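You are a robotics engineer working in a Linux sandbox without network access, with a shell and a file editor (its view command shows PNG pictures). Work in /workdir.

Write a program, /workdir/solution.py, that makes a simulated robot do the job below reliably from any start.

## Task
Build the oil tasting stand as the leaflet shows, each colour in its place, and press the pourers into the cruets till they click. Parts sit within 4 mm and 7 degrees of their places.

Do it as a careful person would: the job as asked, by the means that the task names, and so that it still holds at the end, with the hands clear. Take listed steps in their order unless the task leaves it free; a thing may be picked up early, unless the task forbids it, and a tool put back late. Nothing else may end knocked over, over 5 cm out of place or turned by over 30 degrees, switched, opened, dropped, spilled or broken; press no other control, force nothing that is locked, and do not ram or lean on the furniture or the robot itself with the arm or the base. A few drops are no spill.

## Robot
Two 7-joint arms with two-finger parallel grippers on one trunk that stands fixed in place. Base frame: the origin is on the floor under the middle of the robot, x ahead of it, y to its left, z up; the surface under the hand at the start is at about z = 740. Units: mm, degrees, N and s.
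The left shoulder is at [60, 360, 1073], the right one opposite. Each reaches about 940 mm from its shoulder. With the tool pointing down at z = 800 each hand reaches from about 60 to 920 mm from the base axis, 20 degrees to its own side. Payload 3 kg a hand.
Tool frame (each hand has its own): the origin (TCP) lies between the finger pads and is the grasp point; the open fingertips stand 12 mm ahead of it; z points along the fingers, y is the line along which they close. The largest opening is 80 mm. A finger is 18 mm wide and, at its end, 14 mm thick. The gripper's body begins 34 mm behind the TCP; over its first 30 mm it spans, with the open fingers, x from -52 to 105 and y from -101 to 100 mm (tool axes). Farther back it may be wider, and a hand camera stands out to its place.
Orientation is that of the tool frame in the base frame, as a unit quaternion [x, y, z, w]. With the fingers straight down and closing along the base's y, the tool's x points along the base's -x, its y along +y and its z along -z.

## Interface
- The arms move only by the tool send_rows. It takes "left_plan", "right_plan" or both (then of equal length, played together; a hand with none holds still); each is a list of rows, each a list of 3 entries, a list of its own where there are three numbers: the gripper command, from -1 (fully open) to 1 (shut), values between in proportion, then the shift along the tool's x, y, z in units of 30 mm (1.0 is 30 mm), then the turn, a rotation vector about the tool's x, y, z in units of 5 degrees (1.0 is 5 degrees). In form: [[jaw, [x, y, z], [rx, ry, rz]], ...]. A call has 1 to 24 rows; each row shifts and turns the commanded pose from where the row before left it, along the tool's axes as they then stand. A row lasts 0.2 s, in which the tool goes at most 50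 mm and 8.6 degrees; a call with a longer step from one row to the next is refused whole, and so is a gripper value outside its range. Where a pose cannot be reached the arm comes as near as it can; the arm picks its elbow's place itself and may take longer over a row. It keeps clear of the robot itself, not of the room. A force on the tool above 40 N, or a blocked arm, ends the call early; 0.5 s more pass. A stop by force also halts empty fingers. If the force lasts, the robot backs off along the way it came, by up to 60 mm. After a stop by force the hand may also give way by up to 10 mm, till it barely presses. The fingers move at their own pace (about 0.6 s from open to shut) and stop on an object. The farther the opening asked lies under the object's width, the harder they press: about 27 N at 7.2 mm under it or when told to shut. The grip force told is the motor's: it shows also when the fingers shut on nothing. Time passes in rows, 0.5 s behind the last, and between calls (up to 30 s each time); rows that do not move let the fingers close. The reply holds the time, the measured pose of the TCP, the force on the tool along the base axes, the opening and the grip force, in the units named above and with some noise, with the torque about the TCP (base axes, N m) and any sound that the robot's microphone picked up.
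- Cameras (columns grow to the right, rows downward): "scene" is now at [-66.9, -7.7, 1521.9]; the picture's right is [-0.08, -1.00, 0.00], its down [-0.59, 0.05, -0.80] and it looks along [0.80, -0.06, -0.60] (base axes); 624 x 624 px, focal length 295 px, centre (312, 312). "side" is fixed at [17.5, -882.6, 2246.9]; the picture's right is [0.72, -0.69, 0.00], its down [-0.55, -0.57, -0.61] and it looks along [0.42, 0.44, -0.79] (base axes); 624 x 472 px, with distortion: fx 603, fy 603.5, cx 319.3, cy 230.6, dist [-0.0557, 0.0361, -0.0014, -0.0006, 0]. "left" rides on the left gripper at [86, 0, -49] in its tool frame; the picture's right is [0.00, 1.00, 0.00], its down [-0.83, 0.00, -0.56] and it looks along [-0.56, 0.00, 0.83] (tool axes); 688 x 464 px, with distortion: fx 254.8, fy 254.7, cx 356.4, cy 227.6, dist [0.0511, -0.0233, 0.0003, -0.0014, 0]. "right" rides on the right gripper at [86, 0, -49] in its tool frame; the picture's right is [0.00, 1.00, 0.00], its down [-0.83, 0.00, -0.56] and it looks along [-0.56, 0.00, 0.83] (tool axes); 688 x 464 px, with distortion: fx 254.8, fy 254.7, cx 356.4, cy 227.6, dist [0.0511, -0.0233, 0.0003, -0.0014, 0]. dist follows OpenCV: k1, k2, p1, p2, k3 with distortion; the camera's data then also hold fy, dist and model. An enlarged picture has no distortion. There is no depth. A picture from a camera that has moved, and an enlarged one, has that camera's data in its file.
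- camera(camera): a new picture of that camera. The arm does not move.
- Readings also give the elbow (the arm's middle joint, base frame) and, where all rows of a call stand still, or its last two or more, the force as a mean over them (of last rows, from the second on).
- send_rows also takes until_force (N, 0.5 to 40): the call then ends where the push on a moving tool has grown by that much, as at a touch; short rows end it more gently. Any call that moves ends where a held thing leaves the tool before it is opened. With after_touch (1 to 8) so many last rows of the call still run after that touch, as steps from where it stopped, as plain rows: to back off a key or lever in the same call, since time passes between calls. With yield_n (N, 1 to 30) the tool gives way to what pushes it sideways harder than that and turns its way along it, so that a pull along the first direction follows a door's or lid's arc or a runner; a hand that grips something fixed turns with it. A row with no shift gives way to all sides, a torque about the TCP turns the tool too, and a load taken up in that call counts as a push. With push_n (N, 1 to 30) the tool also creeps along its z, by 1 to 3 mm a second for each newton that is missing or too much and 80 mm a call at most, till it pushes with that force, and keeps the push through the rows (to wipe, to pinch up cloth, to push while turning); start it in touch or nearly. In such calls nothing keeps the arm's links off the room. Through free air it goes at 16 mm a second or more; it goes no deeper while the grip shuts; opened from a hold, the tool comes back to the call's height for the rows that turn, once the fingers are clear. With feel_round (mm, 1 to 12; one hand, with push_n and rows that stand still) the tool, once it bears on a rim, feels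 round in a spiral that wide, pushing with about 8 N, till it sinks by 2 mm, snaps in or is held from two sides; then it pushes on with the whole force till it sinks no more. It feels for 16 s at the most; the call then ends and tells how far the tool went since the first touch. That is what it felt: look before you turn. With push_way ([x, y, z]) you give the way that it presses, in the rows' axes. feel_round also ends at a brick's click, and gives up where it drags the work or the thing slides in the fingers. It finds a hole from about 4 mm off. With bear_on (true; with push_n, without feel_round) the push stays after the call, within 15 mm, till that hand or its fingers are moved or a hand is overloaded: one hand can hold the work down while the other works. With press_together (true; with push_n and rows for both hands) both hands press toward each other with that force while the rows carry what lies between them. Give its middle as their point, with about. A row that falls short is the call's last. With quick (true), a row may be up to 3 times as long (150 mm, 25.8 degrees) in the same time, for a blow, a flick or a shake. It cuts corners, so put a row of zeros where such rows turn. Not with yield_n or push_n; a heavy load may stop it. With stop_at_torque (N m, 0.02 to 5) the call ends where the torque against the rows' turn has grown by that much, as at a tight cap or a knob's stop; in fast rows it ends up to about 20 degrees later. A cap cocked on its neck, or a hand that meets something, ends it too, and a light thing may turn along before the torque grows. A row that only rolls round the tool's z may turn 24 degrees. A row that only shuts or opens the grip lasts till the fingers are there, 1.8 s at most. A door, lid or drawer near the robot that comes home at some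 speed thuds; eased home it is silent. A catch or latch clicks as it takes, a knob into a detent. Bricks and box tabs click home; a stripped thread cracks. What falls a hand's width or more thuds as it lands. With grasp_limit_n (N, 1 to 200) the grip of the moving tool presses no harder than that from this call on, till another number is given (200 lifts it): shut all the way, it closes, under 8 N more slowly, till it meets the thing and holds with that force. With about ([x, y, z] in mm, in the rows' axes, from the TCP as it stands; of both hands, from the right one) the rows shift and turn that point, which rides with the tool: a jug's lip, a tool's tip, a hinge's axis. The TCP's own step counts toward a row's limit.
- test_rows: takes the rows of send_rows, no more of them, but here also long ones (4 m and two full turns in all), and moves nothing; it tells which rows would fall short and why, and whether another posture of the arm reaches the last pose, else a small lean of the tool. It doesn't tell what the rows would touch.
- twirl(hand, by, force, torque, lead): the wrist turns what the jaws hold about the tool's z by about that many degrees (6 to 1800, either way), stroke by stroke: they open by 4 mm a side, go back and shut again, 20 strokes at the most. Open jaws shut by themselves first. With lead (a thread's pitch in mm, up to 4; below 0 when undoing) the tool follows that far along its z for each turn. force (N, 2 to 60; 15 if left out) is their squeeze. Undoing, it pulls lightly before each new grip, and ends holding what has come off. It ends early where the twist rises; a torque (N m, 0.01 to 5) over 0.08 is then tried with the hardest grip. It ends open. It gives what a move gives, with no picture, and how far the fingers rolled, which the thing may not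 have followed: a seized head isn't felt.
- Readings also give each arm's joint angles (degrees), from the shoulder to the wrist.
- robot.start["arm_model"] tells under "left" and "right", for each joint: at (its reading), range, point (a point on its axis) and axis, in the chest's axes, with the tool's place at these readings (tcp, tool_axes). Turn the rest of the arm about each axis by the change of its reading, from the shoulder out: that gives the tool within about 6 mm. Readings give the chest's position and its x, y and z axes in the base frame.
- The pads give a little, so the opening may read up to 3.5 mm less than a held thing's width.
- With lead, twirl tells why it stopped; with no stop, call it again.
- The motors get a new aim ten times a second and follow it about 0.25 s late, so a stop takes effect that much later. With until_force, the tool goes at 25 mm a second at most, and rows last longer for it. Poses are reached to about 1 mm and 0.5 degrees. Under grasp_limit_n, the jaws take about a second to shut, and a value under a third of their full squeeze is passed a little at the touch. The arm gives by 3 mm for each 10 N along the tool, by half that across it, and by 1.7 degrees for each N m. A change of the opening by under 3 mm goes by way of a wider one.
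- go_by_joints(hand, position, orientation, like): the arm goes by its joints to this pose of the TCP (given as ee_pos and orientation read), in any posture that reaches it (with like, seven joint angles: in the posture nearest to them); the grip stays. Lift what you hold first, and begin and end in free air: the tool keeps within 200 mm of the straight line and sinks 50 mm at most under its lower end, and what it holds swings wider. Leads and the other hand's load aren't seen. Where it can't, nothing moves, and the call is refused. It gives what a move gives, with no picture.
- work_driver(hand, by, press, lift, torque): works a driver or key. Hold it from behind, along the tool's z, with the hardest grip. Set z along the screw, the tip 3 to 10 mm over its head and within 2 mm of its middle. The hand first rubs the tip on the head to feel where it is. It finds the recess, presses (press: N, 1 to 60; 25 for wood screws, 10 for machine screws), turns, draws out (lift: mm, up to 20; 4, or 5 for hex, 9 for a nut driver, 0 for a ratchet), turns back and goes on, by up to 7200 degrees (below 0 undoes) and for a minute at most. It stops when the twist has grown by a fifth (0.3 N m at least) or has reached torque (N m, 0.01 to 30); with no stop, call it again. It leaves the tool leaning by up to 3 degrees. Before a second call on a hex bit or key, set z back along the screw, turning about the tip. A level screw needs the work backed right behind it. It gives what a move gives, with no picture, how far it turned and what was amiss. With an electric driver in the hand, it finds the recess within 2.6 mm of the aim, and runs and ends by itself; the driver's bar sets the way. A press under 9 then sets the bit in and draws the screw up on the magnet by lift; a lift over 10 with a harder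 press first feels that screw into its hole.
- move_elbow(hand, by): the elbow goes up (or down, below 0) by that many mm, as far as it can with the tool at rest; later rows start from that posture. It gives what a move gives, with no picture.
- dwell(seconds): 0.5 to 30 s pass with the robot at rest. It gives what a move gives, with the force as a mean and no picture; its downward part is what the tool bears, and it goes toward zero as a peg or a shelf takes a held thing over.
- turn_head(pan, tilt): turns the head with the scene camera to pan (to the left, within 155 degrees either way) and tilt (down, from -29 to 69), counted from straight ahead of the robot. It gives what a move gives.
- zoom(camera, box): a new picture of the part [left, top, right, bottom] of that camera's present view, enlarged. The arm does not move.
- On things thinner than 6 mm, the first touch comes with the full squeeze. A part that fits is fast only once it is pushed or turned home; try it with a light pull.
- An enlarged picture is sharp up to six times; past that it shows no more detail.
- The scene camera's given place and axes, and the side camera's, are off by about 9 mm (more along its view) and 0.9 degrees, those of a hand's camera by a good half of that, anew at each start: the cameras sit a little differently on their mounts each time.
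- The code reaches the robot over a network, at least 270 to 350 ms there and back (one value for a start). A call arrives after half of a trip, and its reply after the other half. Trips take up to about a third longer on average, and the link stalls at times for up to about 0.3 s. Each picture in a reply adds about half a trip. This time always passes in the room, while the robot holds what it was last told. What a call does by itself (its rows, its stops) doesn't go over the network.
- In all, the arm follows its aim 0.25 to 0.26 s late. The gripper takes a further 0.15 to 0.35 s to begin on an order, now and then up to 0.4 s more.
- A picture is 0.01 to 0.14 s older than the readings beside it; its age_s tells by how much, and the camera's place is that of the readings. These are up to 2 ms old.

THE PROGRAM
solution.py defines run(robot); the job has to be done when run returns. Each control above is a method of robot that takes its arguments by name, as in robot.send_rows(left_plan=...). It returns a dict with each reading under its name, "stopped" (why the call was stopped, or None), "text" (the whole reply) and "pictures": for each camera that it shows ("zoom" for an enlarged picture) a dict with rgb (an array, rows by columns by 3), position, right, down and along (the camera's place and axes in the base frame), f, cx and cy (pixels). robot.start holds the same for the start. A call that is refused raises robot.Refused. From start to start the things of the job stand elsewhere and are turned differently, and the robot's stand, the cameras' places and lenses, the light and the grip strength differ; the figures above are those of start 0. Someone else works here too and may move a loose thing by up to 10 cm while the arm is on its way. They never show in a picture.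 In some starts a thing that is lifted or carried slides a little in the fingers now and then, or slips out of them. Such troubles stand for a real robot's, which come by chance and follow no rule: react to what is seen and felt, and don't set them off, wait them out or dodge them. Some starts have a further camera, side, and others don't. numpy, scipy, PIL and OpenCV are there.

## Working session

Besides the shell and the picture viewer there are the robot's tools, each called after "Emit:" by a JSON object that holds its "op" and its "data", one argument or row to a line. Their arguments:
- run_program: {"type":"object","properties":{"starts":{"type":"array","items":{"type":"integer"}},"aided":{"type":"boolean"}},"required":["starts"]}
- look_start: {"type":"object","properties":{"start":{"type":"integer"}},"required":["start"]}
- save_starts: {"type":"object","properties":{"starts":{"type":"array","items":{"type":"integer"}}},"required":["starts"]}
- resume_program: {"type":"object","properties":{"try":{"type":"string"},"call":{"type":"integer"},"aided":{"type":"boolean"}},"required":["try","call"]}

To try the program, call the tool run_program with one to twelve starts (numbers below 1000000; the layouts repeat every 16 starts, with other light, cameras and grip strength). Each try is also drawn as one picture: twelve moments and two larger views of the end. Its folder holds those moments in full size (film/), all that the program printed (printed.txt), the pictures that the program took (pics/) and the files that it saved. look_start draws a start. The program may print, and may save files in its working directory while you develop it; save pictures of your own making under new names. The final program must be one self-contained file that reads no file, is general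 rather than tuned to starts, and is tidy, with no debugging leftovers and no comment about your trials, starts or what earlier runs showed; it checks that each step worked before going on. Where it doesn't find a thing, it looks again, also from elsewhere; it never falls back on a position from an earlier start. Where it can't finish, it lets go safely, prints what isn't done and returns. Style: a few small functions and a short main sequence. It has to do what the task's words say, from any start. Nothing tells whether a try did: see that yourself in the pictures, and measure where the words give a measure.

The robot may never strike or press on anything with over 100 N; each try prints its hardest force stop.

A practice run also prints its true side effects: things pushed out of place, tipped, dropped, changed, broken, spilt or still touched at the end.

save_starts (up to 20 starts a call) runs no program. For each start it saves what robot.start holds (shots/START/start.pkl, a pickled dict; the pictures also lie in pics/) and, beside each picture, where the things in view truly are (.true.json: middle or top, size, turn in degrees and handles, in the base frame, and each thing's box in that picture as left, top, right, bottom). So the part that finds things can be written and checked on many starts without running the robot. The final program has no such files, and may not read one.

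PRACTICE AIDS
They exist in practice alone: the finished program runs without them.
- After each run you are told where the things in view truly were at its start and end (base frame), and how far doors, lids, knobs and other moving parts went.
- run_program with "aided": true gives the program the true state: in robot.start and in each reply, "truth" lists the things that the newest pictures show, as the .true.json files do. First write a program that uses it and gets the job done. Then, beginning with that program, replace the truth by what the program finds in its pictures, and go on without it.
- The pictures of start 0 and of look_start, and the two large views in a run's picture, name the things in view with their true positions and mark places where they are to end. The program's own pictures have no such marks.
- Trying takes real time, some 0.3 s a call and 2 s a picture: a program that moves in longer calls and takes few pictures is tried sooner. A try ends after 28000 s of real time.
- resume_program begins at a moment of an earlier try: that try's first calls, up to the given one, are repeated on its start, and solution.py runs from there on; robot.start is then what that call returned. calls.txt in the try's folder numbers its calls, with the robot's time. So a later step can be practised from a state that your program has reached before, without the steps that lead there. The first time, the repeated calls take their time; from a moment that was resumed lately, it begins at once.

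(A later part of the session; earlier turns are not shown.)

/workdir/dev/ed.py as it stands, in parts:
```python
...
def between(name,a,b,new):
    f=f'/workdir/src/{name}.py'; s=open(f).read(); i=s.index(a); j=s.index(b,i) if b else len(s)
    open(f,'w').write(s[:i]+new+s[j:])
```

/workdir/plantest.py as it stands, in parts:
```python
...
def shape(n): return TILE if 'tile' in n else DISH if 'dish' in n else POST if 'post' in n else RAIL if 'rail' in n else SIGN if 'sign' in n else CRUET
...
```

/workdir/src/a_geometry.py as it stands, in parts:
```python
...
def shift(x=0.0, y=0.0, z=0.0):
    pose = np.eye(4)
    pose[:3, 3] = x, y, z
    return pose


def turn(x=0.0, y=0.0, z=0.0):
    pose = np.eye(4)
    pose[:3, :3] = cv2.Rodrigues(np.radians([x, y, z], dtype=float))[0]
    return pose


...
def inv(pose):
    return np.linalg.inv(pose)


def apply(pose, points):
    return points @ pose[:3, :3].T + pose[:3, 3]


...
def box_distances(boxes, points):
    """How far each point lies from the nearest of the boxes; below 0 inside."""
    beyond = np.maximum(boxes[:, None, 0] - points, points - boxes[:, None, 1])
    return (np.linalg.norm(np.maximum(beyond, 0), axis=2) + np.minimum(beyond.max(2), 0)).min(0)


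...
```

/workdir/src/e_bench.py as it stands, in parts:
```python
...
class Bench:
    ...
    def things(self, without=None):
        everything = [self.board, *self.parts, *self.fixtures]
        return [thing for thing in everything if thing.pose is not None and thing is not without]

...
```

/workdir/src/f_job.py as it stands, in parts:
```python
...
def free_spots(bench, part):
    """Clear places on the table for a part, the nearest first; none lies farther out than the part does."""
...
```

```bash
cd /workdir; cat src/c_plan.py src/d_arm.py
```

```text
# ---------------------------------------------------------------- room for the hand

HAND_BOXES = np.array([
    [(-22, -102, -50), (22, 102, -34)], [(-32, -104, -98), (32, 104, -50)],      # palm
    [(-52, -16, -82), (-28, 16, -40)], [(-48, -92, -160), (48, 92, -98)],        # its back, flange
    [(72, -15, -72), (105, 15, -34)], [(30, -7, -84), (75, 7, -58)]], float)     # camera, its stalk
HAND_CORNERS = np.array([corner for box in HAND_BOXES for corner in itertools.product(*box.T)])
FINGER_BOXES = np.array([[(-9, 0, -7), (9, 14, 12)], [(-10, 8, -15), (10, 20, -7)],
                         [(-11, 6, -34), (11, 26.5, -15)]], float)
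FINGER = Shape([block(*(high - low)[:2], low[2], high[2], y=(low + high)[1] / 2) for low, high in FINGER_BOXES])
PALM = Shape([block(44, 204, -50, -34)], step=50.0)
WRIST_BACK, WRIST_OFFSET, WRIST_RADIUS = 207.0, 88.0, 55.0
ARM_LENGTH = 714.0
SIDESTEPS = (-70, 0), (-50, 60), (-50, -60), (0, 80), (0, -80)


def finger_boxes(gap):
    one = FINGER_BOXES + (0, gap / 2, 0)
    return np.concatenate([one, np.sort(one * (1, -1, 1), axis=1)])


def wrist_balls(shoulder):
    """Middles of the balls that the wrist may fill, for a shoulder given in the tool's frame."""
    toward = np.degrees(np.arctan2(shoulder[1], shoulder[0]))
    joint = np.array([(WRIST_OFFSET, y, -WRIST_BACK) for y in (-70, 0, 70)])
    return np.concatenate([apply(turn(z=toward + swing), joint) for swing in (-25, 25)] + [[(0, 0, -WRIST_BACK)]])


def clearance(arm, poses, gap, obstacles):
    """The least distance of a hand at these poses, and of its load, from the obstacles' points."""
    boxes, least = np.concatenate([HAND_BOXES, finger_boxes(gap)]), 99.0
    for pose in poses:
        points = apply(inv(pose), obstacles)
        near = points[(np.abs(points - (25, 0, -70)) < (110, 135, 115)).all(1)]
        wrist = cdist(wrist_balls(apply(inv(pose), arm.shoulder)), points[points[:, 2] < -120]).min(initial=199.0)
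        least = box_distances(boxes, near).min(initial=min(least, wrist - WRIST_RADIUS))
        if arm.load:
            least = box_distances(arm.load.shape.boxes, apply(inv(arm.hold), points)).min(initial=least)
        if least < 0:
            break
    return least


def strain(arm, pose):
    """How awkward a pose is for an arm; infinite where it is out of reach."""
    x, y, z = apply(inv(pose), arm.shoulder)
    stretch = np.hypot(np.hypot(x, y) - WRIST_OFFSET, z + WRIST_BACK)
    outward = pose[:2, 3] - arm.shoulder[:2]
    azimuth = np.degrees(np.arctan2(pose[0, 1], -pose[1, 1]))
    roll = wrap(arm.outward * (azimuth - np.degrees(np.arctan2(outward[1], outward[0]))) - 60) + 60
    forward = np.degrees(np.arcsin(pose[:2, 2] @ outward / np.linalg.norm(outward)))
    if stretch > ARM_LENGTH or not -28 < roll < 140 or forward > 25 + (np.linalg.norm(outward) - 480) / 10:
        return np.inf
    return max(stretch - 680, 0) / 8 + abs(roll - 10) / 50 + max(-roll - 10, 0) / 10


def route(arm, goal, obstacles, table):
    """The corners of a free way to the goal: out of the tight place, across, and in again. A load is kept low."""
    def room(*corners):
        if any(strain(arm, corner) == np.inf for corner in corners[1:]):
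            return -np.inf
        poses = sum((between(a, b, 15) for a, b in zip(corners, corners[1:])), [corners[0]])
        return clearance(arm, poses, max(arm.opening, arm.gap), obstacles)

    def ways_out(end, z, sidesteps):
        top, needed = at_height(end, max(z, end[2, 3])), min(room(end) - 1, 10)
        ways = [[top]] + [[shift(*step) @ pose for pose in way] for step in sidesteps for way in ([top], [end, top])]
        return [way for way in ways if room(way[-1]) > 15 and room(end, *way) > needed][:3]

    heights = np.arange(min(arm.pose[2, 3], goal[2, 3]), table + 400, 20)
    for sidesteps in ((), SIDESTEPS):
        for z in sorted(heights, key=lambda z: z < table + 150 and not arm.load):
            for out, back in itertools.product(ways_out(arm.pose, z, sidesteps), ways_out(goal, z, sidesteps)):
                if room(out[-1], back[-1]) > 15:
                    return *out, *back[::-1], goal
    raise Trouble(f"the {arm.side} hand finds no free way")


# ---------------------------------------------------------------- the arms

WIDE_OPEN, SHUT = 80.0, 0.0


class Arm:
    """One arm: what it last read, its camera, and the part that it carries."""

    def __init__(self, robot, side):
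        self.robot, self.side, self.outward = robot, side, 1 if side == "left" else -1
        chest = np.array(robot.start["chest position"])
        self.shoulder = chest + (60, 360 * self.outward, 0) @ np.array(robot.start["chest axes"])
        self.rest = shift(*self.shoulder + (500, 60 * self.outward, -25)) @ attitude(0, 25)
        self.opening, self.heard, self.load, self.hold = WIDE_OPEN, "", None, None
        self.read(robot.start)
        self.camera = Camera(robot, side, robot.start["pictures"][side], self)

    def read(self, reply):
        self.pose = shift(*reply[self.side + "_ee_pos"])
        self.pose[:3, :3] = Rotation.from_quat(reply[self.side + "_orientation"]).as_matrix()
        self.gap = reply[self.side + "_finger_gap"]
        self.heard += reply.get("heard") or ""
        if self.load:
            self.load.pose = self.pose @ self.hold

    def carry(self, part, pose):
        """Notes that the part lies in the fingers, at this pose."""
        self.load, self.hold, part.pose = part, inv(self.pose) @ pose, pose

    def hand(self):
        fingers = [Thing(FINGER, self.pose @ turn(z=half) @ shift(y=self.gap / 2)) for half in (0, 180)]
        return [Thing(PALM, self.pose), *fingers]

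    def play(self, poses, **options):
        """Sends the hand through the poses. Returns why it stopped early, or None."""
        steps = [inv(a) @ b for a, b in zip([self.pose] + poses, poses)]
        rows = [[1 - 2 * self.opening / WIDE_OPEN, (step[:3, 3] / 30).tolist(), (rotvec(step) / 5).tolist()]
                for step in steps]
        for first in range(0, len(rows), 24):
            reply = self.robot.send_rows(**{self.side + "_plan": rows[first:first + 24]}, **options)
            self.read(reply)
            if self.load and self.gap < 3:
                lost, self.load.pose, self.load = self.load, None, None
                raise Trouble(f"the {lost} is no longer in the fingers")
            if reply["stopped"]:
                return reply["stopped"]
        return None

    def go(self, *goals):
        """Moves through free air by way of the goals, and comes to rest at the last."""
        for _ in range(3):
            legs = [between(a, b, 25 if self.load else 40) + [b] for a, b in zip((self.pose,) + goals, goals)]
            stopped = self.play(sum(legs, []) + [goals[-1]])
            if stopped:
                raise Trouble(f"the {self.side} arm was stopped: {stopped}")
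            goals = goals[-1:]
            if distance(self.pose, goals[0]) < 2 and angle(self.pose, goals[0]) < 0.9:
                return

    def slide(self, by, step, **options):
        """Shifts the hand in a straight line. Returns why it stopped early, or None."""
        goal = shift(*by) @ self.pose
        return self.play(between(self.pose, goal, step) + [goal], **options)

    def press(self, force, rows, **options):
        """Pushes straight down."""
        self.play([self.pose] * rows, push_n=force, push_way=(-self.pose[2, :3]).tolist(), **options)

    def grip(self, opening):
        self.opening = min(opening, WIDE_OPEN)
        if opening > SHUT:
            self.load = None
        self.play([self.pose])
```

```bash
cd /workdir; cat src/e_bench.py
```

```text
# ---------------------------------------------------------------- what stands where

TABLE_HEIGHT = 740.0
SEEN = 0.3                                  # a thing that shows less plainly than this is not taken as seen
BOARD_LOOKS = (-60, 60, 190, 50, 5), (-110, 0, 170, 0, 30), (-130, -20, 130, -25, 50)   # x, y, z, azimuth, pitch


class Bench:
    """The arms, the head's camera, and what is known of the things on the table."""

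    def __init__(self, robot):
        self.arms = [Arm(robot, side) for side in ("left", "right")]
        robot.turn_head(pan=-3, tilt=38)
        self.head = Camera(robot, "scene", robot.camera(camera="scene")["pictures"]["scene"])
        self.table, self.colours, self.step, self.fixtures = TABLE_HEIGHT, None, None, []
        self.board = Thing(BOARD, None, BASE.colour, BASE, 0)
        self.parts = [Thing(kind.shape, None, kind.colour or colour, kind)
                      for kind in STEPS for colour in COLOURS[:len(kind.seats)]]

    def things(self, without=None):
        everything = [self.board, *self.parts, *self.fixtures]
        return [thing for thing in everything if thing.pose is not None and thing is not without]

    def loose(self, kind=None):
        return [part for part in self.parts if part.seat is None and (kind is None or part.kind is kind)]

    def missing(self):
        return [part for part in self.parts if part.pose is None]

    def obstacles(self, without=None):
        return np.concatenate([apply(thing.pose, thing.shape.skin) for thing in self.things(without)]
                              + [np.zeros((1, 3))])

    def host(self, kind, seat):
        """The thing that takes a part in at this seat."""
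        return next(thing for thing in self.things()
                    if thing.kind is kind.host and thing.seat == seat % len(kind.host.seats))

    def place(self, kind, seat):
        host = self.host(kind, seat)
        return host.pose @ inv(host.kind.seats[host.seat]) @ kind.seats[seat]

    def free_seats(self, kind):
        """From right to left."""
        taken = [part.seat for part in self.parts if part.kind is kind]
        return [seat for seat in reversed(range(len(kind.seats))) if seat not in taken]

    def in_rack(self, thing, pose):
        return thing.kind.rack and abs(pose[2, 3] - self.table - thing.kind.stands) < 2

    def note(self, thing, pose):
        """Takes down where a thing was seen. What is built in goes with the board."""
        for part in self.parts if thing is self.board else []:
            if part.seat is not None:
                part.pose = pose @ inv(thing.pose) @ part.pose
        if self.in_rack(thing, pose):
            self.fixtures = [other for other in self.fixtures if distance(other.pose, pose) > 20]
            self.fixtures += racked(thing.kind, pose)
        thing.pose = pose

    def search(self, views):
        """Looks for the missing parts; the plainest first, since they may hide others."""
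        for least in (0.42, SEEN):
            for part in sorted(self.missing(), key=lambda part: -part.shape.height):
                levels, seats = {part.kind.stands}, []
                if part.kind is self.step:
                    levels |= {0, BOARD_TOP}
                    seats = [self.place(part.kind, seat) for seat in self.free_seats(part.kind)]
                quality, pose = find(views, part, [self.table + z for z in levels], self.things(), seats)
                LOG('search', part, quality, pose, None)
                if quality > least:
                    self.note(part, pose)

    def region(self, xs, ys):
        return np.array(list(itertools.product(xs, ys, (self.table, self.table + 120))))


def travel(bench, arm, goal):
    """Takes a hand to the goal, with the other one out of the way."""
    if distance(arm.pose, goal) < 12 and angle(arm.pose, goal) < 8:
        arm.go(goal)
    else:
        park(bench, [other for other in bench.arms if other is not arm])
        arm.go(*route(arm, goal, bench.obstacles(arm.load), bench.table))


def park(bench, arms):
    for arm in arms:
        if distance(arm.pose, arm.rest) > 12:
            arm.go(*route(arm, arm.rest, bench.obstacles(arm.load), bench.table))


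def head_views(bench):
    return [bench.head.look(bench.region((520, 1000), ys)) for ys in ((-620, -130), (-260, 200), (80, 520))]


def hand_views(bench):
    """Views from the two hands: first one of each half of the table, then closer ones all over it."""
    lookouts = [(640, 320, 45, (560, 980), (170, 470))]
    lookouts += [(x, y, 30, (x - 110, x + 150), (y - 130, y + 130)) for y in (220, 0, 440) for x in (720, 560)]
    for (x, y, pitch, xs, ys), arm in itertools.product(lookouts, bench.arms):
        try:
            travel(bench, arm, shift(x, y * arm.outward, bench.table + 260) @ attitude(0, pitch))
        except Trouble:
            continue
        yield arm.camera.look(bench.region(xs, np.multiply(ys, arm.outward)))


def get_ready(bench):
    """Turns the hands' cameras to the table, finds the board, and learns from it how the cameras sit."""
    for arm in bench.arms:
        arm.go(shift(*arm.rest[:3, 3]) @ attitude(90 * arm.outward, 0), arm.rest)
    for ys in ((-260, 200), (-620, 520)):
        view = bench.head.look(bench.region((520, 1000), ys))
        quality, rough = find([view], bench.board, [bench.table])
        if quality > SEEN / 2:
            break
    else:
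        raise Trouble("the board is not to be seen")
    sightings = [(view, rough)]
    for arm in bench.arms:
        for x, y, z, azimuth, pitch in BOARD_LOOKS:
            arm.go(rough @ shift(x, y * arm.outward, z) @ attitude(azimuth * arm.outward, pitch))
            view = arm.camera.look()
            sightings.append((view, find([view], bench.board, [bench.table])[1]))
        arm.go(arm.rest)
    bench.board.pose = calibrate([(view, pose) for view, pose in sightings if pose is not None])
    bench.table = bench.board.pose[2, 3]


def look_again(bench, views, thing):
    """Sees where a thing stands now, be it where it was or elsewhere in the views. Returns whether it was seen."""
    others = bench.things(thing)
    quality, pose = judge({view: view.mask(thing.colour) for view in views}, thing.kind, thing.pose, others, 6)
    if quality < SEEN:
        LOG('gone', thing, quality, pose, thing.pose)
        quality, pose = find(views, thing, [thing.pose[2, 3]], others)
    LOG('pre', thing, quality, pose, thing.pose)
    if quality > SEEN:
        bench.note(thing, pose)
    return quality > SEEN


def survey(bench):
    """Reads the leaflet and finds the loose parts afresh; while one is missing, it looks from elsewhere too."""
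    park(bench, bench.arms)
    more = hand_views(bench)
    views = head_views(bench) + list(itertools.islice(more, 2))
    for part in bench.loose():
        part.pose = None
    if bench.step:
        look_again(bench, views, bench.board)
    while views[-1]:
        for view in views:
            plan = None if bench.colours else read_leaflet(view, bench.table)
            if plan:
                bench.colours = plan[0]
                bench.fixtures.append(Thing(LEAFLET, plan[1]))
        bench.search(views)
        if bench.colours and not bench.missing():
            return
        views.append(next(more, None))
    if not bench.colours:
        raise Trouble("the leaflet cannot be read")
```

```bash
cd /workdir; cat src/f_job.py
```

```text
# ---------------------------------------------------------------- choosing a grasp

# Where a part is to go (a seat on the board, or else a spot on the table), the hand's pose on it,
# and by how much a round part is turned on its way.
Plan = namedtuple("Plan", "cost part seat spot arm grip take spin")
LET_GO = 8.0                                # the fingers open this much wider to let go
EASY, DETOUR = 9.0, 6.0                     # what an easy plan costs at most; what setting a part aside adds


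def rise(part, grip):
    """How far the hand goes up to be clear of the part."""
    return part.shape.height - grip.at[2] + 18


def awkwardness(bench, arm, pose, opening, height, obstacles):
    """How much is against the hand coming straight down to a pose from this height."""
    cost = max(strain(arm, pose), strain(arm, shift(z=height) @ pose))
    corners = apply(inv(bench.board.pose) @ pose, HAND_CORNERS)
    if cost == np.inf or min(corners[:, 2].min(), box_distances(BOARD.boxes, corners).min()) < 6:
        return np.inf
    room = clearance(arm, [shift(z=z) @ pose for z in np.linspace(0, height, 4)], opening, obstacles)
    return cost + max(12 - room, 0) ** 2 / 16 if room > 2 else np.inf


def plans(bench, part, start, seat=None, spot=None):
    """The ways to take a part that stands at the start and put it in a seat, or down on a spot."""
    kind, goal = part.kind, bench.place(part.kind, seat) if spot is None else spot
    points = np.concatenate([apply(thing.pose, thing.shape.skin) for thing in bench.things(part)
                             if thing.shape is not kind.rack])
    here, there = (points[np.linalg.norm(points[:, :2] - pose[:2, 3], axis=1) < 330] for pose in (start, goal))
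    for arm, grip in itertools.product(bench.arms, kind.grips):
        up = rise(part, grip)
        for pitch in grip.pitches if grip.firm or seat is None else ():
            tips = 12 * np.cos(np.radians(pitch)) + 9 * abs(np.sin(np.radians(pitch)))
            hands = [shift(*grip.at) @ shift(z=tips) @ attitude(azimuth, pitch) for azimuth in grip.azimuths]
            takes = np.array([awkwardness(bench, arm, start @ turn(y=-grip.tip) @ hand, grip.opening, up, here)
                              for hand in hands])
            if takes.min() < np.inf:
                puts = np.array([awkwardness(bench, arm, goal @ hand, grip.width + LET_GO, max(up, kind.entry + 10),
                                             there) for hand in hands])
                i, j = [(takes + puts).argmin()] * 2 if kind.yaws else (takes.argmin(), puts.argmin())
                cost = takes[i] + puts[j] + grip.cost + abs(pitch - np.mean(grip.pitches)) / 20
                if cost < np.inf:
                    yield Plan(cost + DETOUR * (seat is None), part, seat, spot, arm, grip, hands[i],
                               grip.azimuths[j] - grip.azimuths[i])


def belongs(bench, part, seat):
    return part.colour == (part.kind.colour or bench.colours[seat])


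def free_spots(bench, part):
    """Clear places on the table for a part, the nearest first; none lies farther out than the part does."""
    obstacles, (x, y) = bench.obstacles(part)[:, :2], part.pose[:2, 3]
    needed = np.linalg.norm(part.shape.corners[:, :2], axis=1).max() + 16
    for step in sorted(itertools.product(range(0, -281, -35), range(-175, 176, 35)), key=np.linalg.norm):
        spot = shift(x + step[0], y + step[1], bench.table)
        on_table = spot[0, 3] > 560 and abs(spot[1, 3]) < max(abs(y) + 1, 400)
        if on_table and np.linalg.norm(obstacles - spot[:2, 3], axis=1).min() > needed:
            yield from (spot @ turn(z=yaw) for yaw in ((0, 20, -20) if part.kind.yaws else (0,)))


def detours(bench, part):
    """The ways to set a part aside, on the nearest spot from which it is easy to build in."""
    seats = [seat for seat in bench.free_seats(part.kind) if belongs(bench, part, seat)]
    for spot in itertools.islice(free_spots(bench, part), 45):
        if any(plan.cost < EASY - 3 for seat in seats for plan in plans(bench, part, spot, seat)):
            ways = list(plans(bench, part, part.pose, spot=spot))
            if ways:
                return ways
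    return []


def choose(bench, kind):
    """The next move of a step. Seats are filled from right to left; a part that is hard to get at is set aside."""
    parts, options = [part for part in bench.loose(kind) if part.pose is not None], []
    for seat in bench.free_seats(kind):
        in_the_way = [part for part in parts if distance(part.pose, bench.place(kind, seat)) < 50]
        for part in in_the_way or parts:
            options += plans(bench, part, part.pose, seat) if belongs(bench, part, seat) else []
        if any(plan.cost < EASY for plan in options):
            break
    else:
        options += [plan for part in parts if not kind.rack for plan in detours(bench, part)]
    if not options:
        raise Trouble(f"no {kind.name} can be found and reached")
    return min(options, key=lambda plan: plan.cost)


# ---------------------------------------------------------------- taking a part

def grasp(plan):
    return plan.part.pose @ turn(y=-plan.grip.tip) @ plan.take


def is_gone(bench, view, part):
    """Whether a place where a part should plainly show holds nothing of its colour."""
    core = apply(part.pose, part.shape.core)
    shown = view.shows(core, bench.things(part))
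    return shown.mean() > 0.5 and sample(view.mask(part.colour), view.project(core))[shown].mean() < 0.05


def approach(bench, plan, wary):
    """Brings the open hand over the part and looks. Returns whether the part stands as it was thought to."""
    arm, part, expected = plan.arm, plan.part, plan.part.pose
    arm.opening = plan.grip.opening
    travel(bench, arm, shift(z=rise(part, plan.grip)) @ grasp(plan))
    view = arm.camera.look()
    if not look_again(bench, [view], part):
        raise Trouble(f"the {part} is not where it was")
    for other in bench.loose() if wary else ():
        if other is not part and other.pose is not None and distance(other.pose, part.pose) < 220:
            if is_gone(bench, view, other):
                raise Trouble(f"the {other} is not where it was")
    return distance(part.pose, expected) < 5 and angle(part.pose, expected) < 10


def pick_up(plan):
    arm, part, grip, take = plan.arm, plan.part, plan.grip, grasp(plan)
    arm.go(shift(z=rise(part, grip) - 8) @ take)
    arm.slide((take - arm.pose)[:3, 3], 5, until_force=6)
    LOG('down', part, 0, arm.pose, take)
    if distance(arm.pose, take) > 4:
        raise Trouble(f"the fingers met something on their way down to the {part}")
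    arm.grip(SHUT)
    if abs(arm.gap - grip.width) > 4:
        raise Trouble(f"the fingers did not close on the {part}")
    off = (inv(take) @ arm.pose)[:3, 3] * (1, 0, 1)
    arm.carry(part, arm.pose @ shift(*-off) @ inv(plan.take))
    arm.slide((0, 0, rise(part, grip)), 10)


# ---------------------------------------------------------------- putting it in

def check_hold(bench, arm, view):
    """Sees how the part lies in the fingers now: as before, slid down, or swung round."""
    part, others = arm.load, bench.things(arm.load)
    pivot = shift(*arm.pose[:3, 3]) @ turn(z=heading(arm.pose @ turn(z=-90)) + 90)
    swing, spin = min(120 / distance(arm.pose, part.pose), 2), 1.5 if part.kind.yaws else 0
    fits = []
    for slid, play, doubt in ((0, (2, 1, 1, swing / 3, swing, spin), 0), (5, (2, 1, 3, swing / 3, swing, spin), 0.05),
                              (2, (5, 1, 10, 1, 15, spin), 0.12)):
        fit = settle(view, part.shape, shift(z=-slid) @ part.pose, play, others, pivot)
        fits.append((view.support(part.shape, fit, others) - doubt, fit))
    support, fit = max(fits, key=lambda one: one[0])
    LOG('hold', part, [one[0] for one in fits], fit, part.pose, (fits[1][1] - part.pose)[:3, 3].round(1))
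    if support < SEEN:
        raise Trouble(f"it cannot be seen how the {part} lies in the fingers")
    arm.carry(part, fit)


def check_host(bench, host, place, view):
    """Sees where the thing that is to take a part in stands now."""
    others = bench.things(host)
    pose = settle(view, host.shape, host.pose, (4, 4, 0, 0, 0, 1 if host.kind.yaws else 0), others, place)
    support = view.support(host.shape, pose, others)
    LOG('host', host, support, pose @ inv(host.pose) @ place, place)
    if support < SEEN:
        raise Trouble(f"the {host} is not where it was")
    bench.note(host, pose)


def insert(arm, goal, entry):
    """Lowers the load into its place, feeling for the opening if it meets the rim. Returns whether it went in."""
    def height():
        return arm.load.pose[2, 3] - goal[2, 3]

    arm.go(shift(z=entry + 7) @ goal @ inv(arm.hold))
    for above, gain in ((entry + 5, 1), (entry + 3, 0.6)):
        arm.slide((shift(z=above) @ goal - arm.load.pose)[:3, 3] * (gain, gain, 1), 5)
    LOG('aim', arm.load, 0, arm.load.pose, goal)
    arm.slide((0, 0, -height() - 5), 2, until_force=5)
    LOG('lowered', arm.load, 0, arm.load.pose, goal)
    if entry and height() > entry - 3:
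        arm.press(7, 3, feel_round=2.5)
        LOG('felt', arm.load, 0, arm.load.pose, goal)
    if 1.5 + entry / 30 < height() < entry - 3:
        arm.press(7, int(np.clip(height() / 2, 8, 24)), yield_n=1)
        LOG('yield', arm.load, 0, arm.load.pose, goal)
    return height() < max(5, entry / 4)


def clicked(arm):
    return arm.heard.rfind("snap") > arm.heard.rfind("pop")


def let_go(plan):
    plan.arm.grip(max(plan.arm.gap, plan.grip.width) + LET_GO)
    plan.arm.slide((0, 0, rise(plan.part, plan.grip)), 15)


def set_down(bench, plan, spot):
    """Puts the load down on the table, or back where it was taken from."""
    arm, part = plan.arm, plan.part
    entry = part.kind.rack.height - part.shape.corners[:, 2].min() if bench.in_rack(part, spot) else 0
    travel(bench, arm, shift(z=entry + 20) @ spot @ inv(arm.hold))
    with contextlib.suppress(Trouble):
        check_hold(bench, arm, arm.camera.look(apply(part.pose, part.shape.corners), 45))
    insert(arm, spot, entry)
    part.pose = spot
    let_go(plan)


def put_in(bench, plan):
    arm, part, kind = plan.arm, plan.part, plan.part.kind

    def goal():
        return bench.place(kind, plan.seat) @ turn(z=plan.spin)

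    arm.heard, hover = "", shift(z=kind.entry + 12)
    for _ in range(5):
        travel(bench, arm, hover @ goal() @ inv(arm.hold))
        view = arm.camera.look(apply(part.pose, part.shape.corners), 45)
        check_hold(bench, arm, view)
        check_host(bench, bench.host(kind, plan.seat), goal(), view)
        if distance(part.pose, hover @ goal()) < 5 and angle(part.pose, goal()) < 4:
            if insert(arm, goal(), kind.entry):
                break
            arm.slide((0, 0, (hover @ goal() - part.pose)[2, 3]), 10)
    else:
        raise Trouble(f"the {part} does not go in")
    for force in (10, 18) if kind is POURERS else ():
        if not clicked(arm):
            arm.press(force, 8, yield_n=1)
            LOG('pressed', arm.load, force, arm.load.pose, goal())
    let_go(plan)
    view, others = arm.camera.look(apply(part.pose, part.shape.corners), 25), bench.things(part)
    part.pose = settle(view, part.shape, goal(), (3, 3, 0, 0, 0, 1 if kind.yaws else 0), others)
    support = view.support(part.shape, part.pose, others)
    LOG('after', part, support, part.pose, goal(), arm.heard)
    if support < SEEN or distance(part.pose, goal()) > 5:
        raise Trouble(f"the {part} does not sit in its place")
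    if kind is POURERS and not clicked(arm):
        raise Trouble(f"the {part} has not clicked")
    part.seat = plan.seat


def move(bench, plan):
    """Carries a plan out. Whatever happens, the hand ends empty and clear of the part."""
    origin = plan.part.pose
    try:
        pick_up(plan)
        if plan.spot is None:
            put_in(bench, plan)
        else:
            set_down(bench, plan, plan.spot @ turn(z=plan.spin))
    except Trouble:
        if plan.arm.load:
            set_down(bench, plan, origin)
        else:
            let_go(plan)
        raise


def build(bench, kind):
    """One step of the leaflet: puts in all parts of a kind. After a trouble it looks round afresh."""
    bench.step, troubles = kind, 0
    for _ in range(len(kind.seats) + 12):
        try:
            plan = choose(bench, kind)
            LOG('plan', plan.part, plan.cost, plan.part.pose, plan.spot, plan.arm.side, plan.grip.at, plan.grip.tip, rotvec(plan.take @ turn(x=180)).round(), plan.spin)
            if approach(bench, plan, wary=troubles < 2):
                move(bench, plan)
        except Trouble as trouble:
            print(f"Trouble: {trouble}.")
            LOG('trouble', None, 0, None, None, str(trouble))
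            troubles += 1
            if troubles > 4:
                break
            survey(bench)
        if not bench.loose(kind):
            return
    raise Trouble(f"the {kind.name} step cannot be finished")


def run(robot):
    bench = Bench(robot)
    try:
        get_ready(bench)
        survey(bench)
        for kind in STEPS:
            build(bench, kind)
    except Trouble as trouble:
        print(f"Giving up: {trouble}.")
    park(bench, bench.arms)
    left = ", ".join(str(part) for part in bench.loose())
    print(f"Not done: {left}." if left else "The stand is built.")
```

```bash
cd /workdir; cat dev/t_plan.py dev/notes.py dev/record.py dev/ed.py build.sh; ls runs; ls -d try* 2>/dev/null; ls
```

```text
"""Kinematic dry run of the planner on true layouts."""
from offline import *
import json
def LOG(*a): pass
def layout(s):
    seen={}
    for f in glob.glob(f'/workdir/shots/{s}/pics/*.true.json'):
        j=json.load(open(f)); j=j if isinstance(j,list) else j.get('things',j)
        for t in j: seen[(t['name'],tuple(np.round(t['centre'][:2])))]=t
    return list(seen.values())
def fake(s):
    st=pickle.load(open(f'/workdir/shots/{s}/start.pkl','rb'))
    class R:
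        start=st
        def turn_head(**k): pass
        def camera(**k): return st
    b=Bench(R); b.set_aside=[]; b.colours=COLOURS; b.board.pose=shift(720,-50,740); T=layout(s)
    b.fixtures.append(Thing(LEAFLET,shift(975,-100,740)))
    for k,p in enumerate(b.parts):
        if p.kind is POURERS: pose=shift(610+56.67*(k%4),190,758)
        elif p.kind is TILES: pose=shift(640+50*((k+s)%4),-465,745)
        else: t=next(t for t in T if t['name'].endswith(p.kind.name) and COL.get(t['name'].split()[0],p.colour)==p.colour and not t.get('used')); t['used']=1; pose=tpose(t)
        b.note(p,pose if p.kind.yaws else shift(*pose[:3,3]))
    for a in b.arms:
        a.pose=a.rest; a.corners=0
        def go(*g,a=a):
            a.corners=max(a.corners,len(g)); a.top=max(p[2,3] for p in g); a.pose=g[-1]
        a.go=go
    return b
def dry(b):
    out=''
    for kind in STEPS:
        out+=f' {kind.name[:3]}:'
        while b.loose(kind):
            assert len(b.set_aside)<5
            try:
                p=choose(b,kind); a=p.arm; a.corners=0; was=p.part.pose; up=shift(z=rise(p.part,p.grip))
                a.opening=a.gap=p.grip.opening; take=p.part.pose@turn(y=-p.grip.tip)@p.take
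                travel(b,a,up@take); a.opening=0; a.gap=p.grip.width; a.carry(p.part,a.pose@inv(p.take))
                goal=(b.place(kind,p.seat) if p.spot is None else p.spot)@turn(z=p.spin); b.set_aside+=[p.part]*(p.seat is None); travel(b,a,shift(z=kind.entry+10)@goal@p.take); a.load=None
                p.part.pose,p.part.seat=goal,p.seat; a.pose=up@goal@p.take; a.opening=a.gap=p.grip.width+8
                az=heading(p.take@turn(z=-90))-90
                if p.cost>9+9*(kind is SIGNS) or p.seat is None or a.corners>3: out+=f" [{p.seat}{a.side[0]}{was[:2,3].round()}{np.r_[p.spot[:2,3],heading(p.spot)].round() if p.seat is None else ''} c{p.cost:.0f} az{wrap(az):.0f}>{wrap(az+p.spin):.0f} p{180-lean(p.take):.0f} g{kind.grips.index(p.grip)}{' SIDE' if a.corners>3 else ''} z{a.top:.0f}]"
            except Trouble as e:
                out+=f' TROUBLE {e} {[(str(q),q.pose[:2,3].round()) for q in b.loose(kind)]}'
                free=[i for i in range(len(kind.seats)) if i not in [q.seat for q in b.parts if q.kind is kind]]
                for q,i in zip(b.loose(kind),free): q.pose,q.seat=b.place(kind,i),i
                for a in b.arms: a.pose=a.rest; a.load=None
    return out
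if __name__=='__main__':
    for s in map(int,sys.argv[1:]):
        t0=time.time(); o=dry(fake(s)); print(s,round(time.time()-t0),o,flush=True)
from offline import *
import functools
def LOG(*a): pass
@functools.lru_cache(16)
def notes(n): return pickle.load(open(rundir(n)+'/notes.pkl','rb'))
KINDS={k.name:k for k in STEPS+(BASE,)}
def true_of(n,e):
    L=load(n); c=e['call']; kind=e['name'].split()[-1]; ref=e['pose'] if e['pose'] is not None else e['expected']
    if kind not in SH or kind=='pourer' or ref is None or L[c][0]!='zoom': return None
    T=[t for t in L[c][2].get('truth',[]) if t['name'].endswith(kind)]
    return min(T,key=lambda t:distance(tpose(t),ref),default=None)
def f(a,d=1): return '('+' '.join(f'{x:.{d}f}' for x in np.ravel(a))+')'
def line(n,e):
    s=f"{e['call']} {e['tag']} {e['name']} {f(e['value'],2) if np.any(e['value']) else ''}"
    if e['pose'] is not None:
        s+=' d'+f((e['pose']-e['expected'])[:3,3])+' r'+f(rotvec(e['pose']@inv(e['expected']))) if e['expected'] is not None else f(e['pose'][:3,3],0)
    t=true_of(n,e) if e['tag'] in('pre','hold','after','nb') else None
    if t and e['pose'] is not None: s+=' vsT'+f((e['pose']-tpose(t))[:3,3])+(f" tilt{t['tilt']}" if t['tilt'] else '')
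    return s+' '+' '.join(str(m) for m in e['more'])
def tell(n,a=0,b=9999,tags=None,name=''):
    for e in notes(n):
        if a<=e['call']<=b and (tags is None and e['tag']!='nb' or tags and e['tag'] in tags) and name in e['name']: print(line(n,e))
def restore(n,e):
    """A Bench as it was at a note, and the rig to rebuild views."""
    r=Rig(n); st=e['state']; b=Bench.__new__(Bench); b.arms=list(r.arms.values()); b.head=r.cams['scene']; b.table,b.colours=st['table'],st['colours']
    for k,c in r.cams.items(): c.error,c.white=st['cams'][k]
    th=[Thing(KINDS[k].shape,p,c,KINDS[k],s) if isinstance(k,str) else Thing(KINDS[k[0]].rack if k else LEAFLET,p) for k,c,p,s in st['things']]
    b.board,b.parts,b.fixtures=th[0],th[1:21],th[21:]
    j=e['call']
    while 'left_ee_pos' not in r.L[j][2]: j-=1
    for a in b.arms:
        a.read(r.L[j][2])
        if a.side in st['loads']: a.load,a.hold=b.parts[st['loads'][a.side][0]],st['loads'][a.side][1]
    b.rig=r; return b
def note_at(n,call,tag=None): return [e for e in notes(n) if e['call']==call and tag in(None,e['tag'])][-1]
def overlay(n,call,tag=None):
    b=restore(n,note_at(n,call,tag)); v=b.rig.view(call); im=(v.rgb*170).clip(0,255).astype(np.uint8)[:,:,::-1].copy()
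    for t in b.things():
        if t.kind:
            for p in v.outline(t.shape,t.pose,b.things(t))[1]: cv2.circle(im,tuple((p*16).round().astype(int).tolist()),14,(255,0,255),-1,cv2.LINE_AA,4)
    return im
def moved(n):
    """Loose things whose true place changed on the table."""
    seen=[]
    for i,l in enumerate(load(n)):
        for t in l[2].get('truth',[]) if l[0] in('zoom','start','camera') else []:
            c=np.array(t['centre']); onboard=610<c[0]<830 and -240<c[1]<140
            if t['foot_top_z'][0]<755 and not onboard and not any(nm==t['name'] and np.linalg.norm(c-p)<3 for nm,p in seen):
                seen.append((t['name'],c))
                if i>36: print('  new at',i,t['name'],c,'tilt',t['tilt'],'| plans',[(e['call'],e['name']) for e in notes(n) if e['tag']=='plan' and e['call']<=i][-2:])
def digest(n):
    """One short line for each put-in: what was not plain."""
    out=[]; cur=''
    for e in notes(n):
        t=e['tag']; d=(e['pose']-e['expected'])[:3,3] if e['pose'] is not None and e['expected'] is not None else None
        if t=='plan': out.append(cur); w=e['name'].split(); cur=f"{e['call']}:{w[0][0]}{w[1][:2]}{e['more'][0][0].upper()}"
        if t=='hold' and (np.linalg.norm(d)>2.5 or angle(e['pose'],e['expected'])>2.5 or e['value'][0]<.42): cur+=f" hold{f(e['value'],2)}{f(d,0)}{angle(e['pose'],e['expected']):.0f}"
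        if t=='host' and (np.linalg.norm(d)>2.5 or e['value']<.42): cur+=f" host{e['value']:.2f}{f(d[:2],0)}"
        if t in('lowered','felt','yield','pressed') and (d[2]>1.5 or t!='lowered'): cur+=f" {t[0]}{d[2]:.1f}"
        if t=='after' and (e['value']<.42 or np.linalg.norm(d)>2.5 or ('pourer' in e['name'])!=('snap' in e['more'][0])): cur+=f" after{e['value']:.2f}{f(d[:2],0)}'{e['more'][0]}'"
        if t in('gone','unseen','seated?'): cur+=f" {t}[{e['name']} {e['value']:.2f}]"
        if t=='trouble': cur+=' TROUBLE'
    print(n[1],' | '.join(c for c in out+[cur] if ' ' in c))
if __name__=='__main__': exec(sys.argv[1])


import pickle, time, traceback
np.set_printoptions(suppress=True, precision=1, linewidth=170)
NOTES = []
def LOG(tag, thing, value, pose, expected, *more):
    NOTES.append(dict(call=len(REC.log) - 1, tag=tag, name=str(thing), value=value, pose=pose, expected=expected, more=more, state=STATE()))
def STATE():
    b = BENCH[0]
    return dict(table=b.table, colours=b.colours, things=[(t.kind.name if t.kind else [k.name for k in STEPS if k.rack is t.shape], t.colour, t.pose, t.seat) for t in [b.board] + b.parts + b.fixtures],
                cams={c.name: (c.error, c.white) for c in [b.head] + [a.camera for a in b.arms]}, loads={a.side: (b.parts.index(a.load), a.hold) for a in b.arms if a.load})
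BENCH = []
_init = Bench.__init__
def _init2(self, robot):
    _init(self, robot); BENCH.append(self)
Bench.__init__ = _init2
class Recorder:
    def __init__(s, robot):
        s._robot, s.start, s.Refused, s.log, s.tag, s.last = robot, robot.start, robot.Refused, [], None, robot.start
        s.log.append(('start', {}, s.strip(robot.start), None))
    def strip(s, r):
        r = dict(r); r['pictures'] = {k: {a: b for a, b in p.items() if a != 'rgb'} for k, p in r.get('pictures', {}).items()}
        return r
    def __getattr__(s, name):
        def call(**kw):
            r = getattr(s._robot, name)(**kw)
            s.log.append((name, kw, s.strip(r), s.tag)); s.tag = None
            if 'time_s' in r: s.last = r
            return r
        return call
_run = run
def run(robot):
    global REC
    REC = Recorder(robot); t0 = time.process_time()
    try: _run(REC)
    except Exception: print(traceback.format_exc())
    finally:
        pickle.dump(REC.log, open('log.pkl', 'wb')); pickle.dump(NOTES, open('notes.pkl', 'wb'))
        print('calls', len(REC.log), 'robot time', REC.last.get('time_s'), 'cpu', round(time.process_time() - t0))
def edit(name, *pairs):
    f=f'/workdir/src/{name}.py' if '/' not in name else name
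    s=open(f).read()
    for a,b in pairs:
        assert s.count(a)==1,(name,a,s.count(a))
        s=s.replace(a,b)
    open(f,'w').write(s)
def between(name,a,b,new):
    f=f'/workdir/src/{name}.py'; s=open(f).read(); i=s.index(a); j=s.index(b,i) if b else len(s)
    open(f,'w').write(s[:i]+new+s[j:])
#!/bin/sh
# dev build: program plus recorder
cd /workdir && cat src/*.py dev/record.py > solution.py && python3 -m py_compile solution.py && wc -l solution.py
002_start0
003_start0
004_start0
006_start0
007_start0
008_start0
008_start16
009_start1
009_start12
009_start18
009_start21
009_start3
009_start41
009_start46
009_start7
010_start0
010_start17
010_start35
010_start52
011_start0
011_start17
011_start35
011_start52
012_start100
012_start101
012_start102
012_start103
012_start104
012_start105
012_start106
012_start107
keep_012.py
__pycache__
ba0.pkl
ba0.py
ba1.py
build.sh
colours.py
dev
dims.py
explib.py
lg.py
meas.py
montage.py
pics
plantest.py
runs
shots
showlog.py
solution.py
src
start0
v
```

```bash
cd /workdir/dev; python3 - <<'E'
from ed import *
between('f_job','def free_spots','def detours','''def free_spots(bench, part):
    """Clear places on the table for a part, the nearest first; none lies farther out than the part does."""
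    (x, y), needed = part.pose[:2, 3], np.linalg.norm(part.shape.corners[:, :2], axis=1).max() + 16
    for step in sorted(itertools.product(range(0, -281, -35), range(-175, 176, 35)), key=np.linalg.norm):
        spot = shift(x + step[0], y + step[1], bench.table)
        room = min(box_distances(thing.shape.boxes, apply(inv(thing.pose) @ spot, np.array([(0, 0, 15)])))[0]
                   for thing in bench.things(part))
        if room > needed and spot[0, 3] > 560 and abs(spot[1, 3]) < max(abs(y) + 1, 400):
            yield from (spot @ turn(z=yaw) for yaw in ((0, 20, -20) if part.kind.yaws else (0,)))


''')
E
cd /workdir; export OMP_NUM_THREADS=1 OPENBLAS_NUM_THREADS=1; (python3 dev/t_plan.py 0 1 2 3 4 5 6 7 > /tmp/p1.txt 2>&1 &  python3 dev/t_plan.py 8 9 10 11 12 13 14 15 > /tmp/p2.txt 2>&1; wait); cat /tmp/p1.txt /tmp/p2.txt
```

```text
0 17  til: dis: pos: [Nonel[848. 141.][848. 141.  20.] c12 az30>30 p40 g1 z857] rai: cru: pou: sig:
1 19  til: dis: pos: [Nonel[850. 166.][605. 271.   0.] c9 az30>30 p30 g1 z907] rai: cru: pou: sig:
2 20  til: dis: [Noner[ 801. -382.][ 801. -347.    0.] c9 az0>0 p45 g0 z802] [2r[ 801. -347.] c5 az15>30 p10 g0 SIDE z840] pos: rai: cru: pou: sig:
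3 18  til: dis: pos: rai: cru: pou: sig:
4 18  til: dis: pos: [Nonel[900. 146.][690. 251.  20.] c10 az-15>-15 p40 g1 z907] rai: cru: pou: sig:
5 22  til: dis: [0r[ 797. -299.] c2 az0>30 p20 g0 SIDE z841] pos: [Nonel[830. 179.][830. 319. -20.] c15 az30>30 p20 g1 z966] rai: cru: pou: sig:
6 18  til: dis: pos: rai: cru: pou: sig:
7 20  til: dis: pos: [Noner[ 826. -346.][ 826. -311.   20.] c16 az-30>-30 p55 g1 z866] rai: cru: pou: sig:
8 22  til: dis: pos: [Noner[ 904. -286.][ 869. -251.    0.] c13 az-60>-60 p55 g1 z866] [Nonel[849. 195.][779. 335.   0.] c15 az-15>-15 p15 g1 z966] rai: cru: pou: sig:
9 20  til: dis: [Noner[ 810. -374.][ 775. -374.    0.] c9 az0>-15 p50 g0 z896] pos: rai: cru: pou: sig:
10 16  til: dis: pos: rai: cru: pou: sig:
11 21  til: dis: pos: rai: cru: pou: sig:
12 21  til: dis: [2r[ 789. -357.] c5 az-60>30 p25 g0 SIDE z841] pos: [1r[ 902. -252.] c9 az-90>-90 p50 g0 z857] rai: cru: pou: sig:
13 22  til: dis: pos: [Noner[ 890. -282.][ 890. -282.  -20.] c10 az-15>-15 p50 g1 z867] rai: cru: pou: sig:
14 19  til: dis: pos: [Noner[ 820. -355.][ 820. -320.   20.] c12 az-75>-75 p55 g1 z856] rai: cru: pou: sig:
15 19  til: dis: pos: rai: cru: pou: sig:
```

View /workdir/start0/pics/000_scene.png

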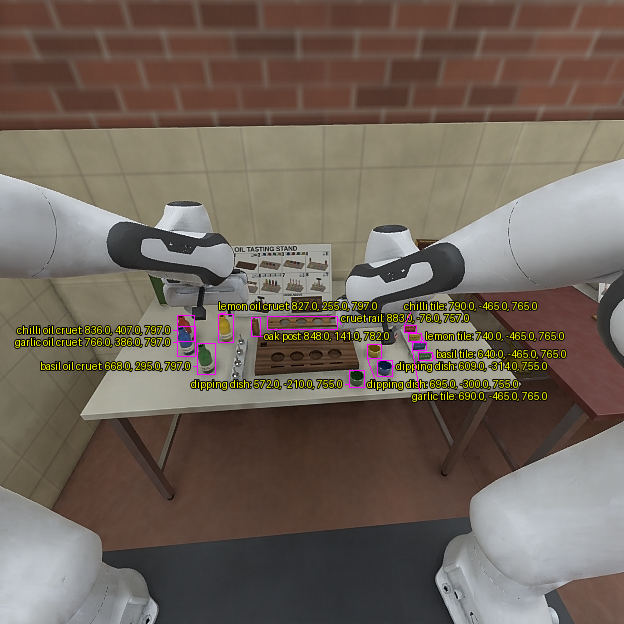

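```bash
cd /workdir; ./build.sh; ls runs/012_start104; ls runs/012_start104/film; cat dev/offline.py
```

```text
1189 solution.py
calls.txt
film
film.png
log.pkl
notes.pkl
pics
printed.txt
solution.py
00_0s.png
01_23s.png
02_65s.png
03_122s.png
04_170s.png
05_228s.png
06_321s.png
07_403s.png
08_609s.png
09_774s.png
10_1056s.png
11_1181s.png
import sys; sys.path.insert(0,'/workdir')
from lg import *
def source(*names): return ''.join(open(f'/workdir/src/{n}.py').read() for n in names)
def picture(n,i):
    p=dict(next(iter(load(n)[i][2]['pictures'].values()))); p['rgb']=cv2.imread(picfile(n,i))[:,:,::-1].copy(); return p
STARTS9=[(9,s) for s in (1,18,3,21,7,41,12,46)]
import os,time
exec(source(*sorted(f[:-3] for f in os.listdir('/workdir/src') if f.endswith('.py'))))
class Rig:
    """Rebuilds cameras and views from a log."""
    def __init__(s,n):
        s.n=n; s.L=load(n)
        class R: start=dict(s.L[0][2],pictures={k:dict(v,rgb=np.zeros((464,688,3) if k!='scene' else (624,624,3))) for k,v in s.L[0][2]['pictures'].items()})
        s.arms={k:Arm(R,k) for k in('left','right')}; s.cams={k:a.camera for k,a in s.arms.items()}
        s.cams['scene']=Camera(R,'scene',R.start['pictures']['scene'])
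    def view(s,i):
        cam=s.L[i][1]['camera']
        if cam!='scene':
            j=i
            while cam+'_ee_pos' not in s.L[j][2]: j-=1
            s.arms[cam].read(s.L[j][2])
        return View(picture(s.n,i),s.cams[cam])
def draw(view,items,out=None,others=()):
    im=(view.rgb*170).clip(0,255).astype(np.uint8)[:,:,::-1].copy()
    for shape,pose,*c in items:
        for p in view.outline(shape,pose,others)[1]: cv2.circle(im,tuple((p*16).round().astype(int).tolist()),12,c[0] if c else (255,0,255),-1,cv2.LINE_AA,4)
    if out: cv2.imwrite(out,im)
    return im
def sheet(ims,cols=4,scale=.7):
    for k,im in enumerate(ims): cv2.imwrite(f'v/s{k}.png',im)
    montage([f'v/s{k}.png' for k in range(len(ims))],'v/a.png',cols,scale)
def six(p): return np.r_[p[:3,3],rotvec(p)].round(2)
np.set_printoptions(precision=2)
SH=dict(tile=TILE,dish=DISH,post=POST,rail=RAIL,cruet=CRUET,sign=SIGN,pourer=POURER)
def tshape(t): return SH[t['name'].split()[-1]]
def tpose(t): return shift(*t['centre'][:2],t['foot_top_z'][0])@turn(z=t['yaw']+90)
COL=dict(lemon='yellow',basil='green',chilli='red',garlic='blue')
B=Thing(BOARD,None,'walnut',BASE)
def calibrated(n,scene_idx=None):
    r=Rig(n); S=[r.view(i) for i in tagged(n,lambda t:t['tag']=='survey')[:4]]
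    q,b=find(S[:1],B,740); out=[q]
    q,b=find(S[2:3],B,740); out.append(q); sights=[(S[2],b)]
    for i in tagged(n,lambda t:t['tag']=='board'):
        v=r.view(i); q,b=find([v],B,740); sights.append((v,b)); out.append(q)
    r.board=calibrate(sights); r.S=S; r.q=np.array(out); r.sights=sights
    return r
import pickle
def cached(n):
    """Views of a run-9 start with a stored calibration."""
    f=f'/workdir/dev/cal_{n[1]}.pkl'
    if not os.path.exists(f):
        r=calibrated(n); pickle.dump((r.board,{k:(c.error,c.white) for k,c in r.cams.items()}),open(f,'wb'))
    r=Rig(n); r.board,cal=pickle.load(open(f,'rb'))
    for k,c in r.cams.items(): c.error,c.white=cal[k]
    r.V=[r.view(i) for i in tagged(n,lambda t:t['tag']=='survey')[1:4]+tagged(n,lambda t:t['tag']=='over')]
    r.T={(t['name'],round(t['centre'][0]/20),round(t['centre'][1]/20)):t for l in r.L for t in l[2].get('truth',[])}.values()
    return r
```

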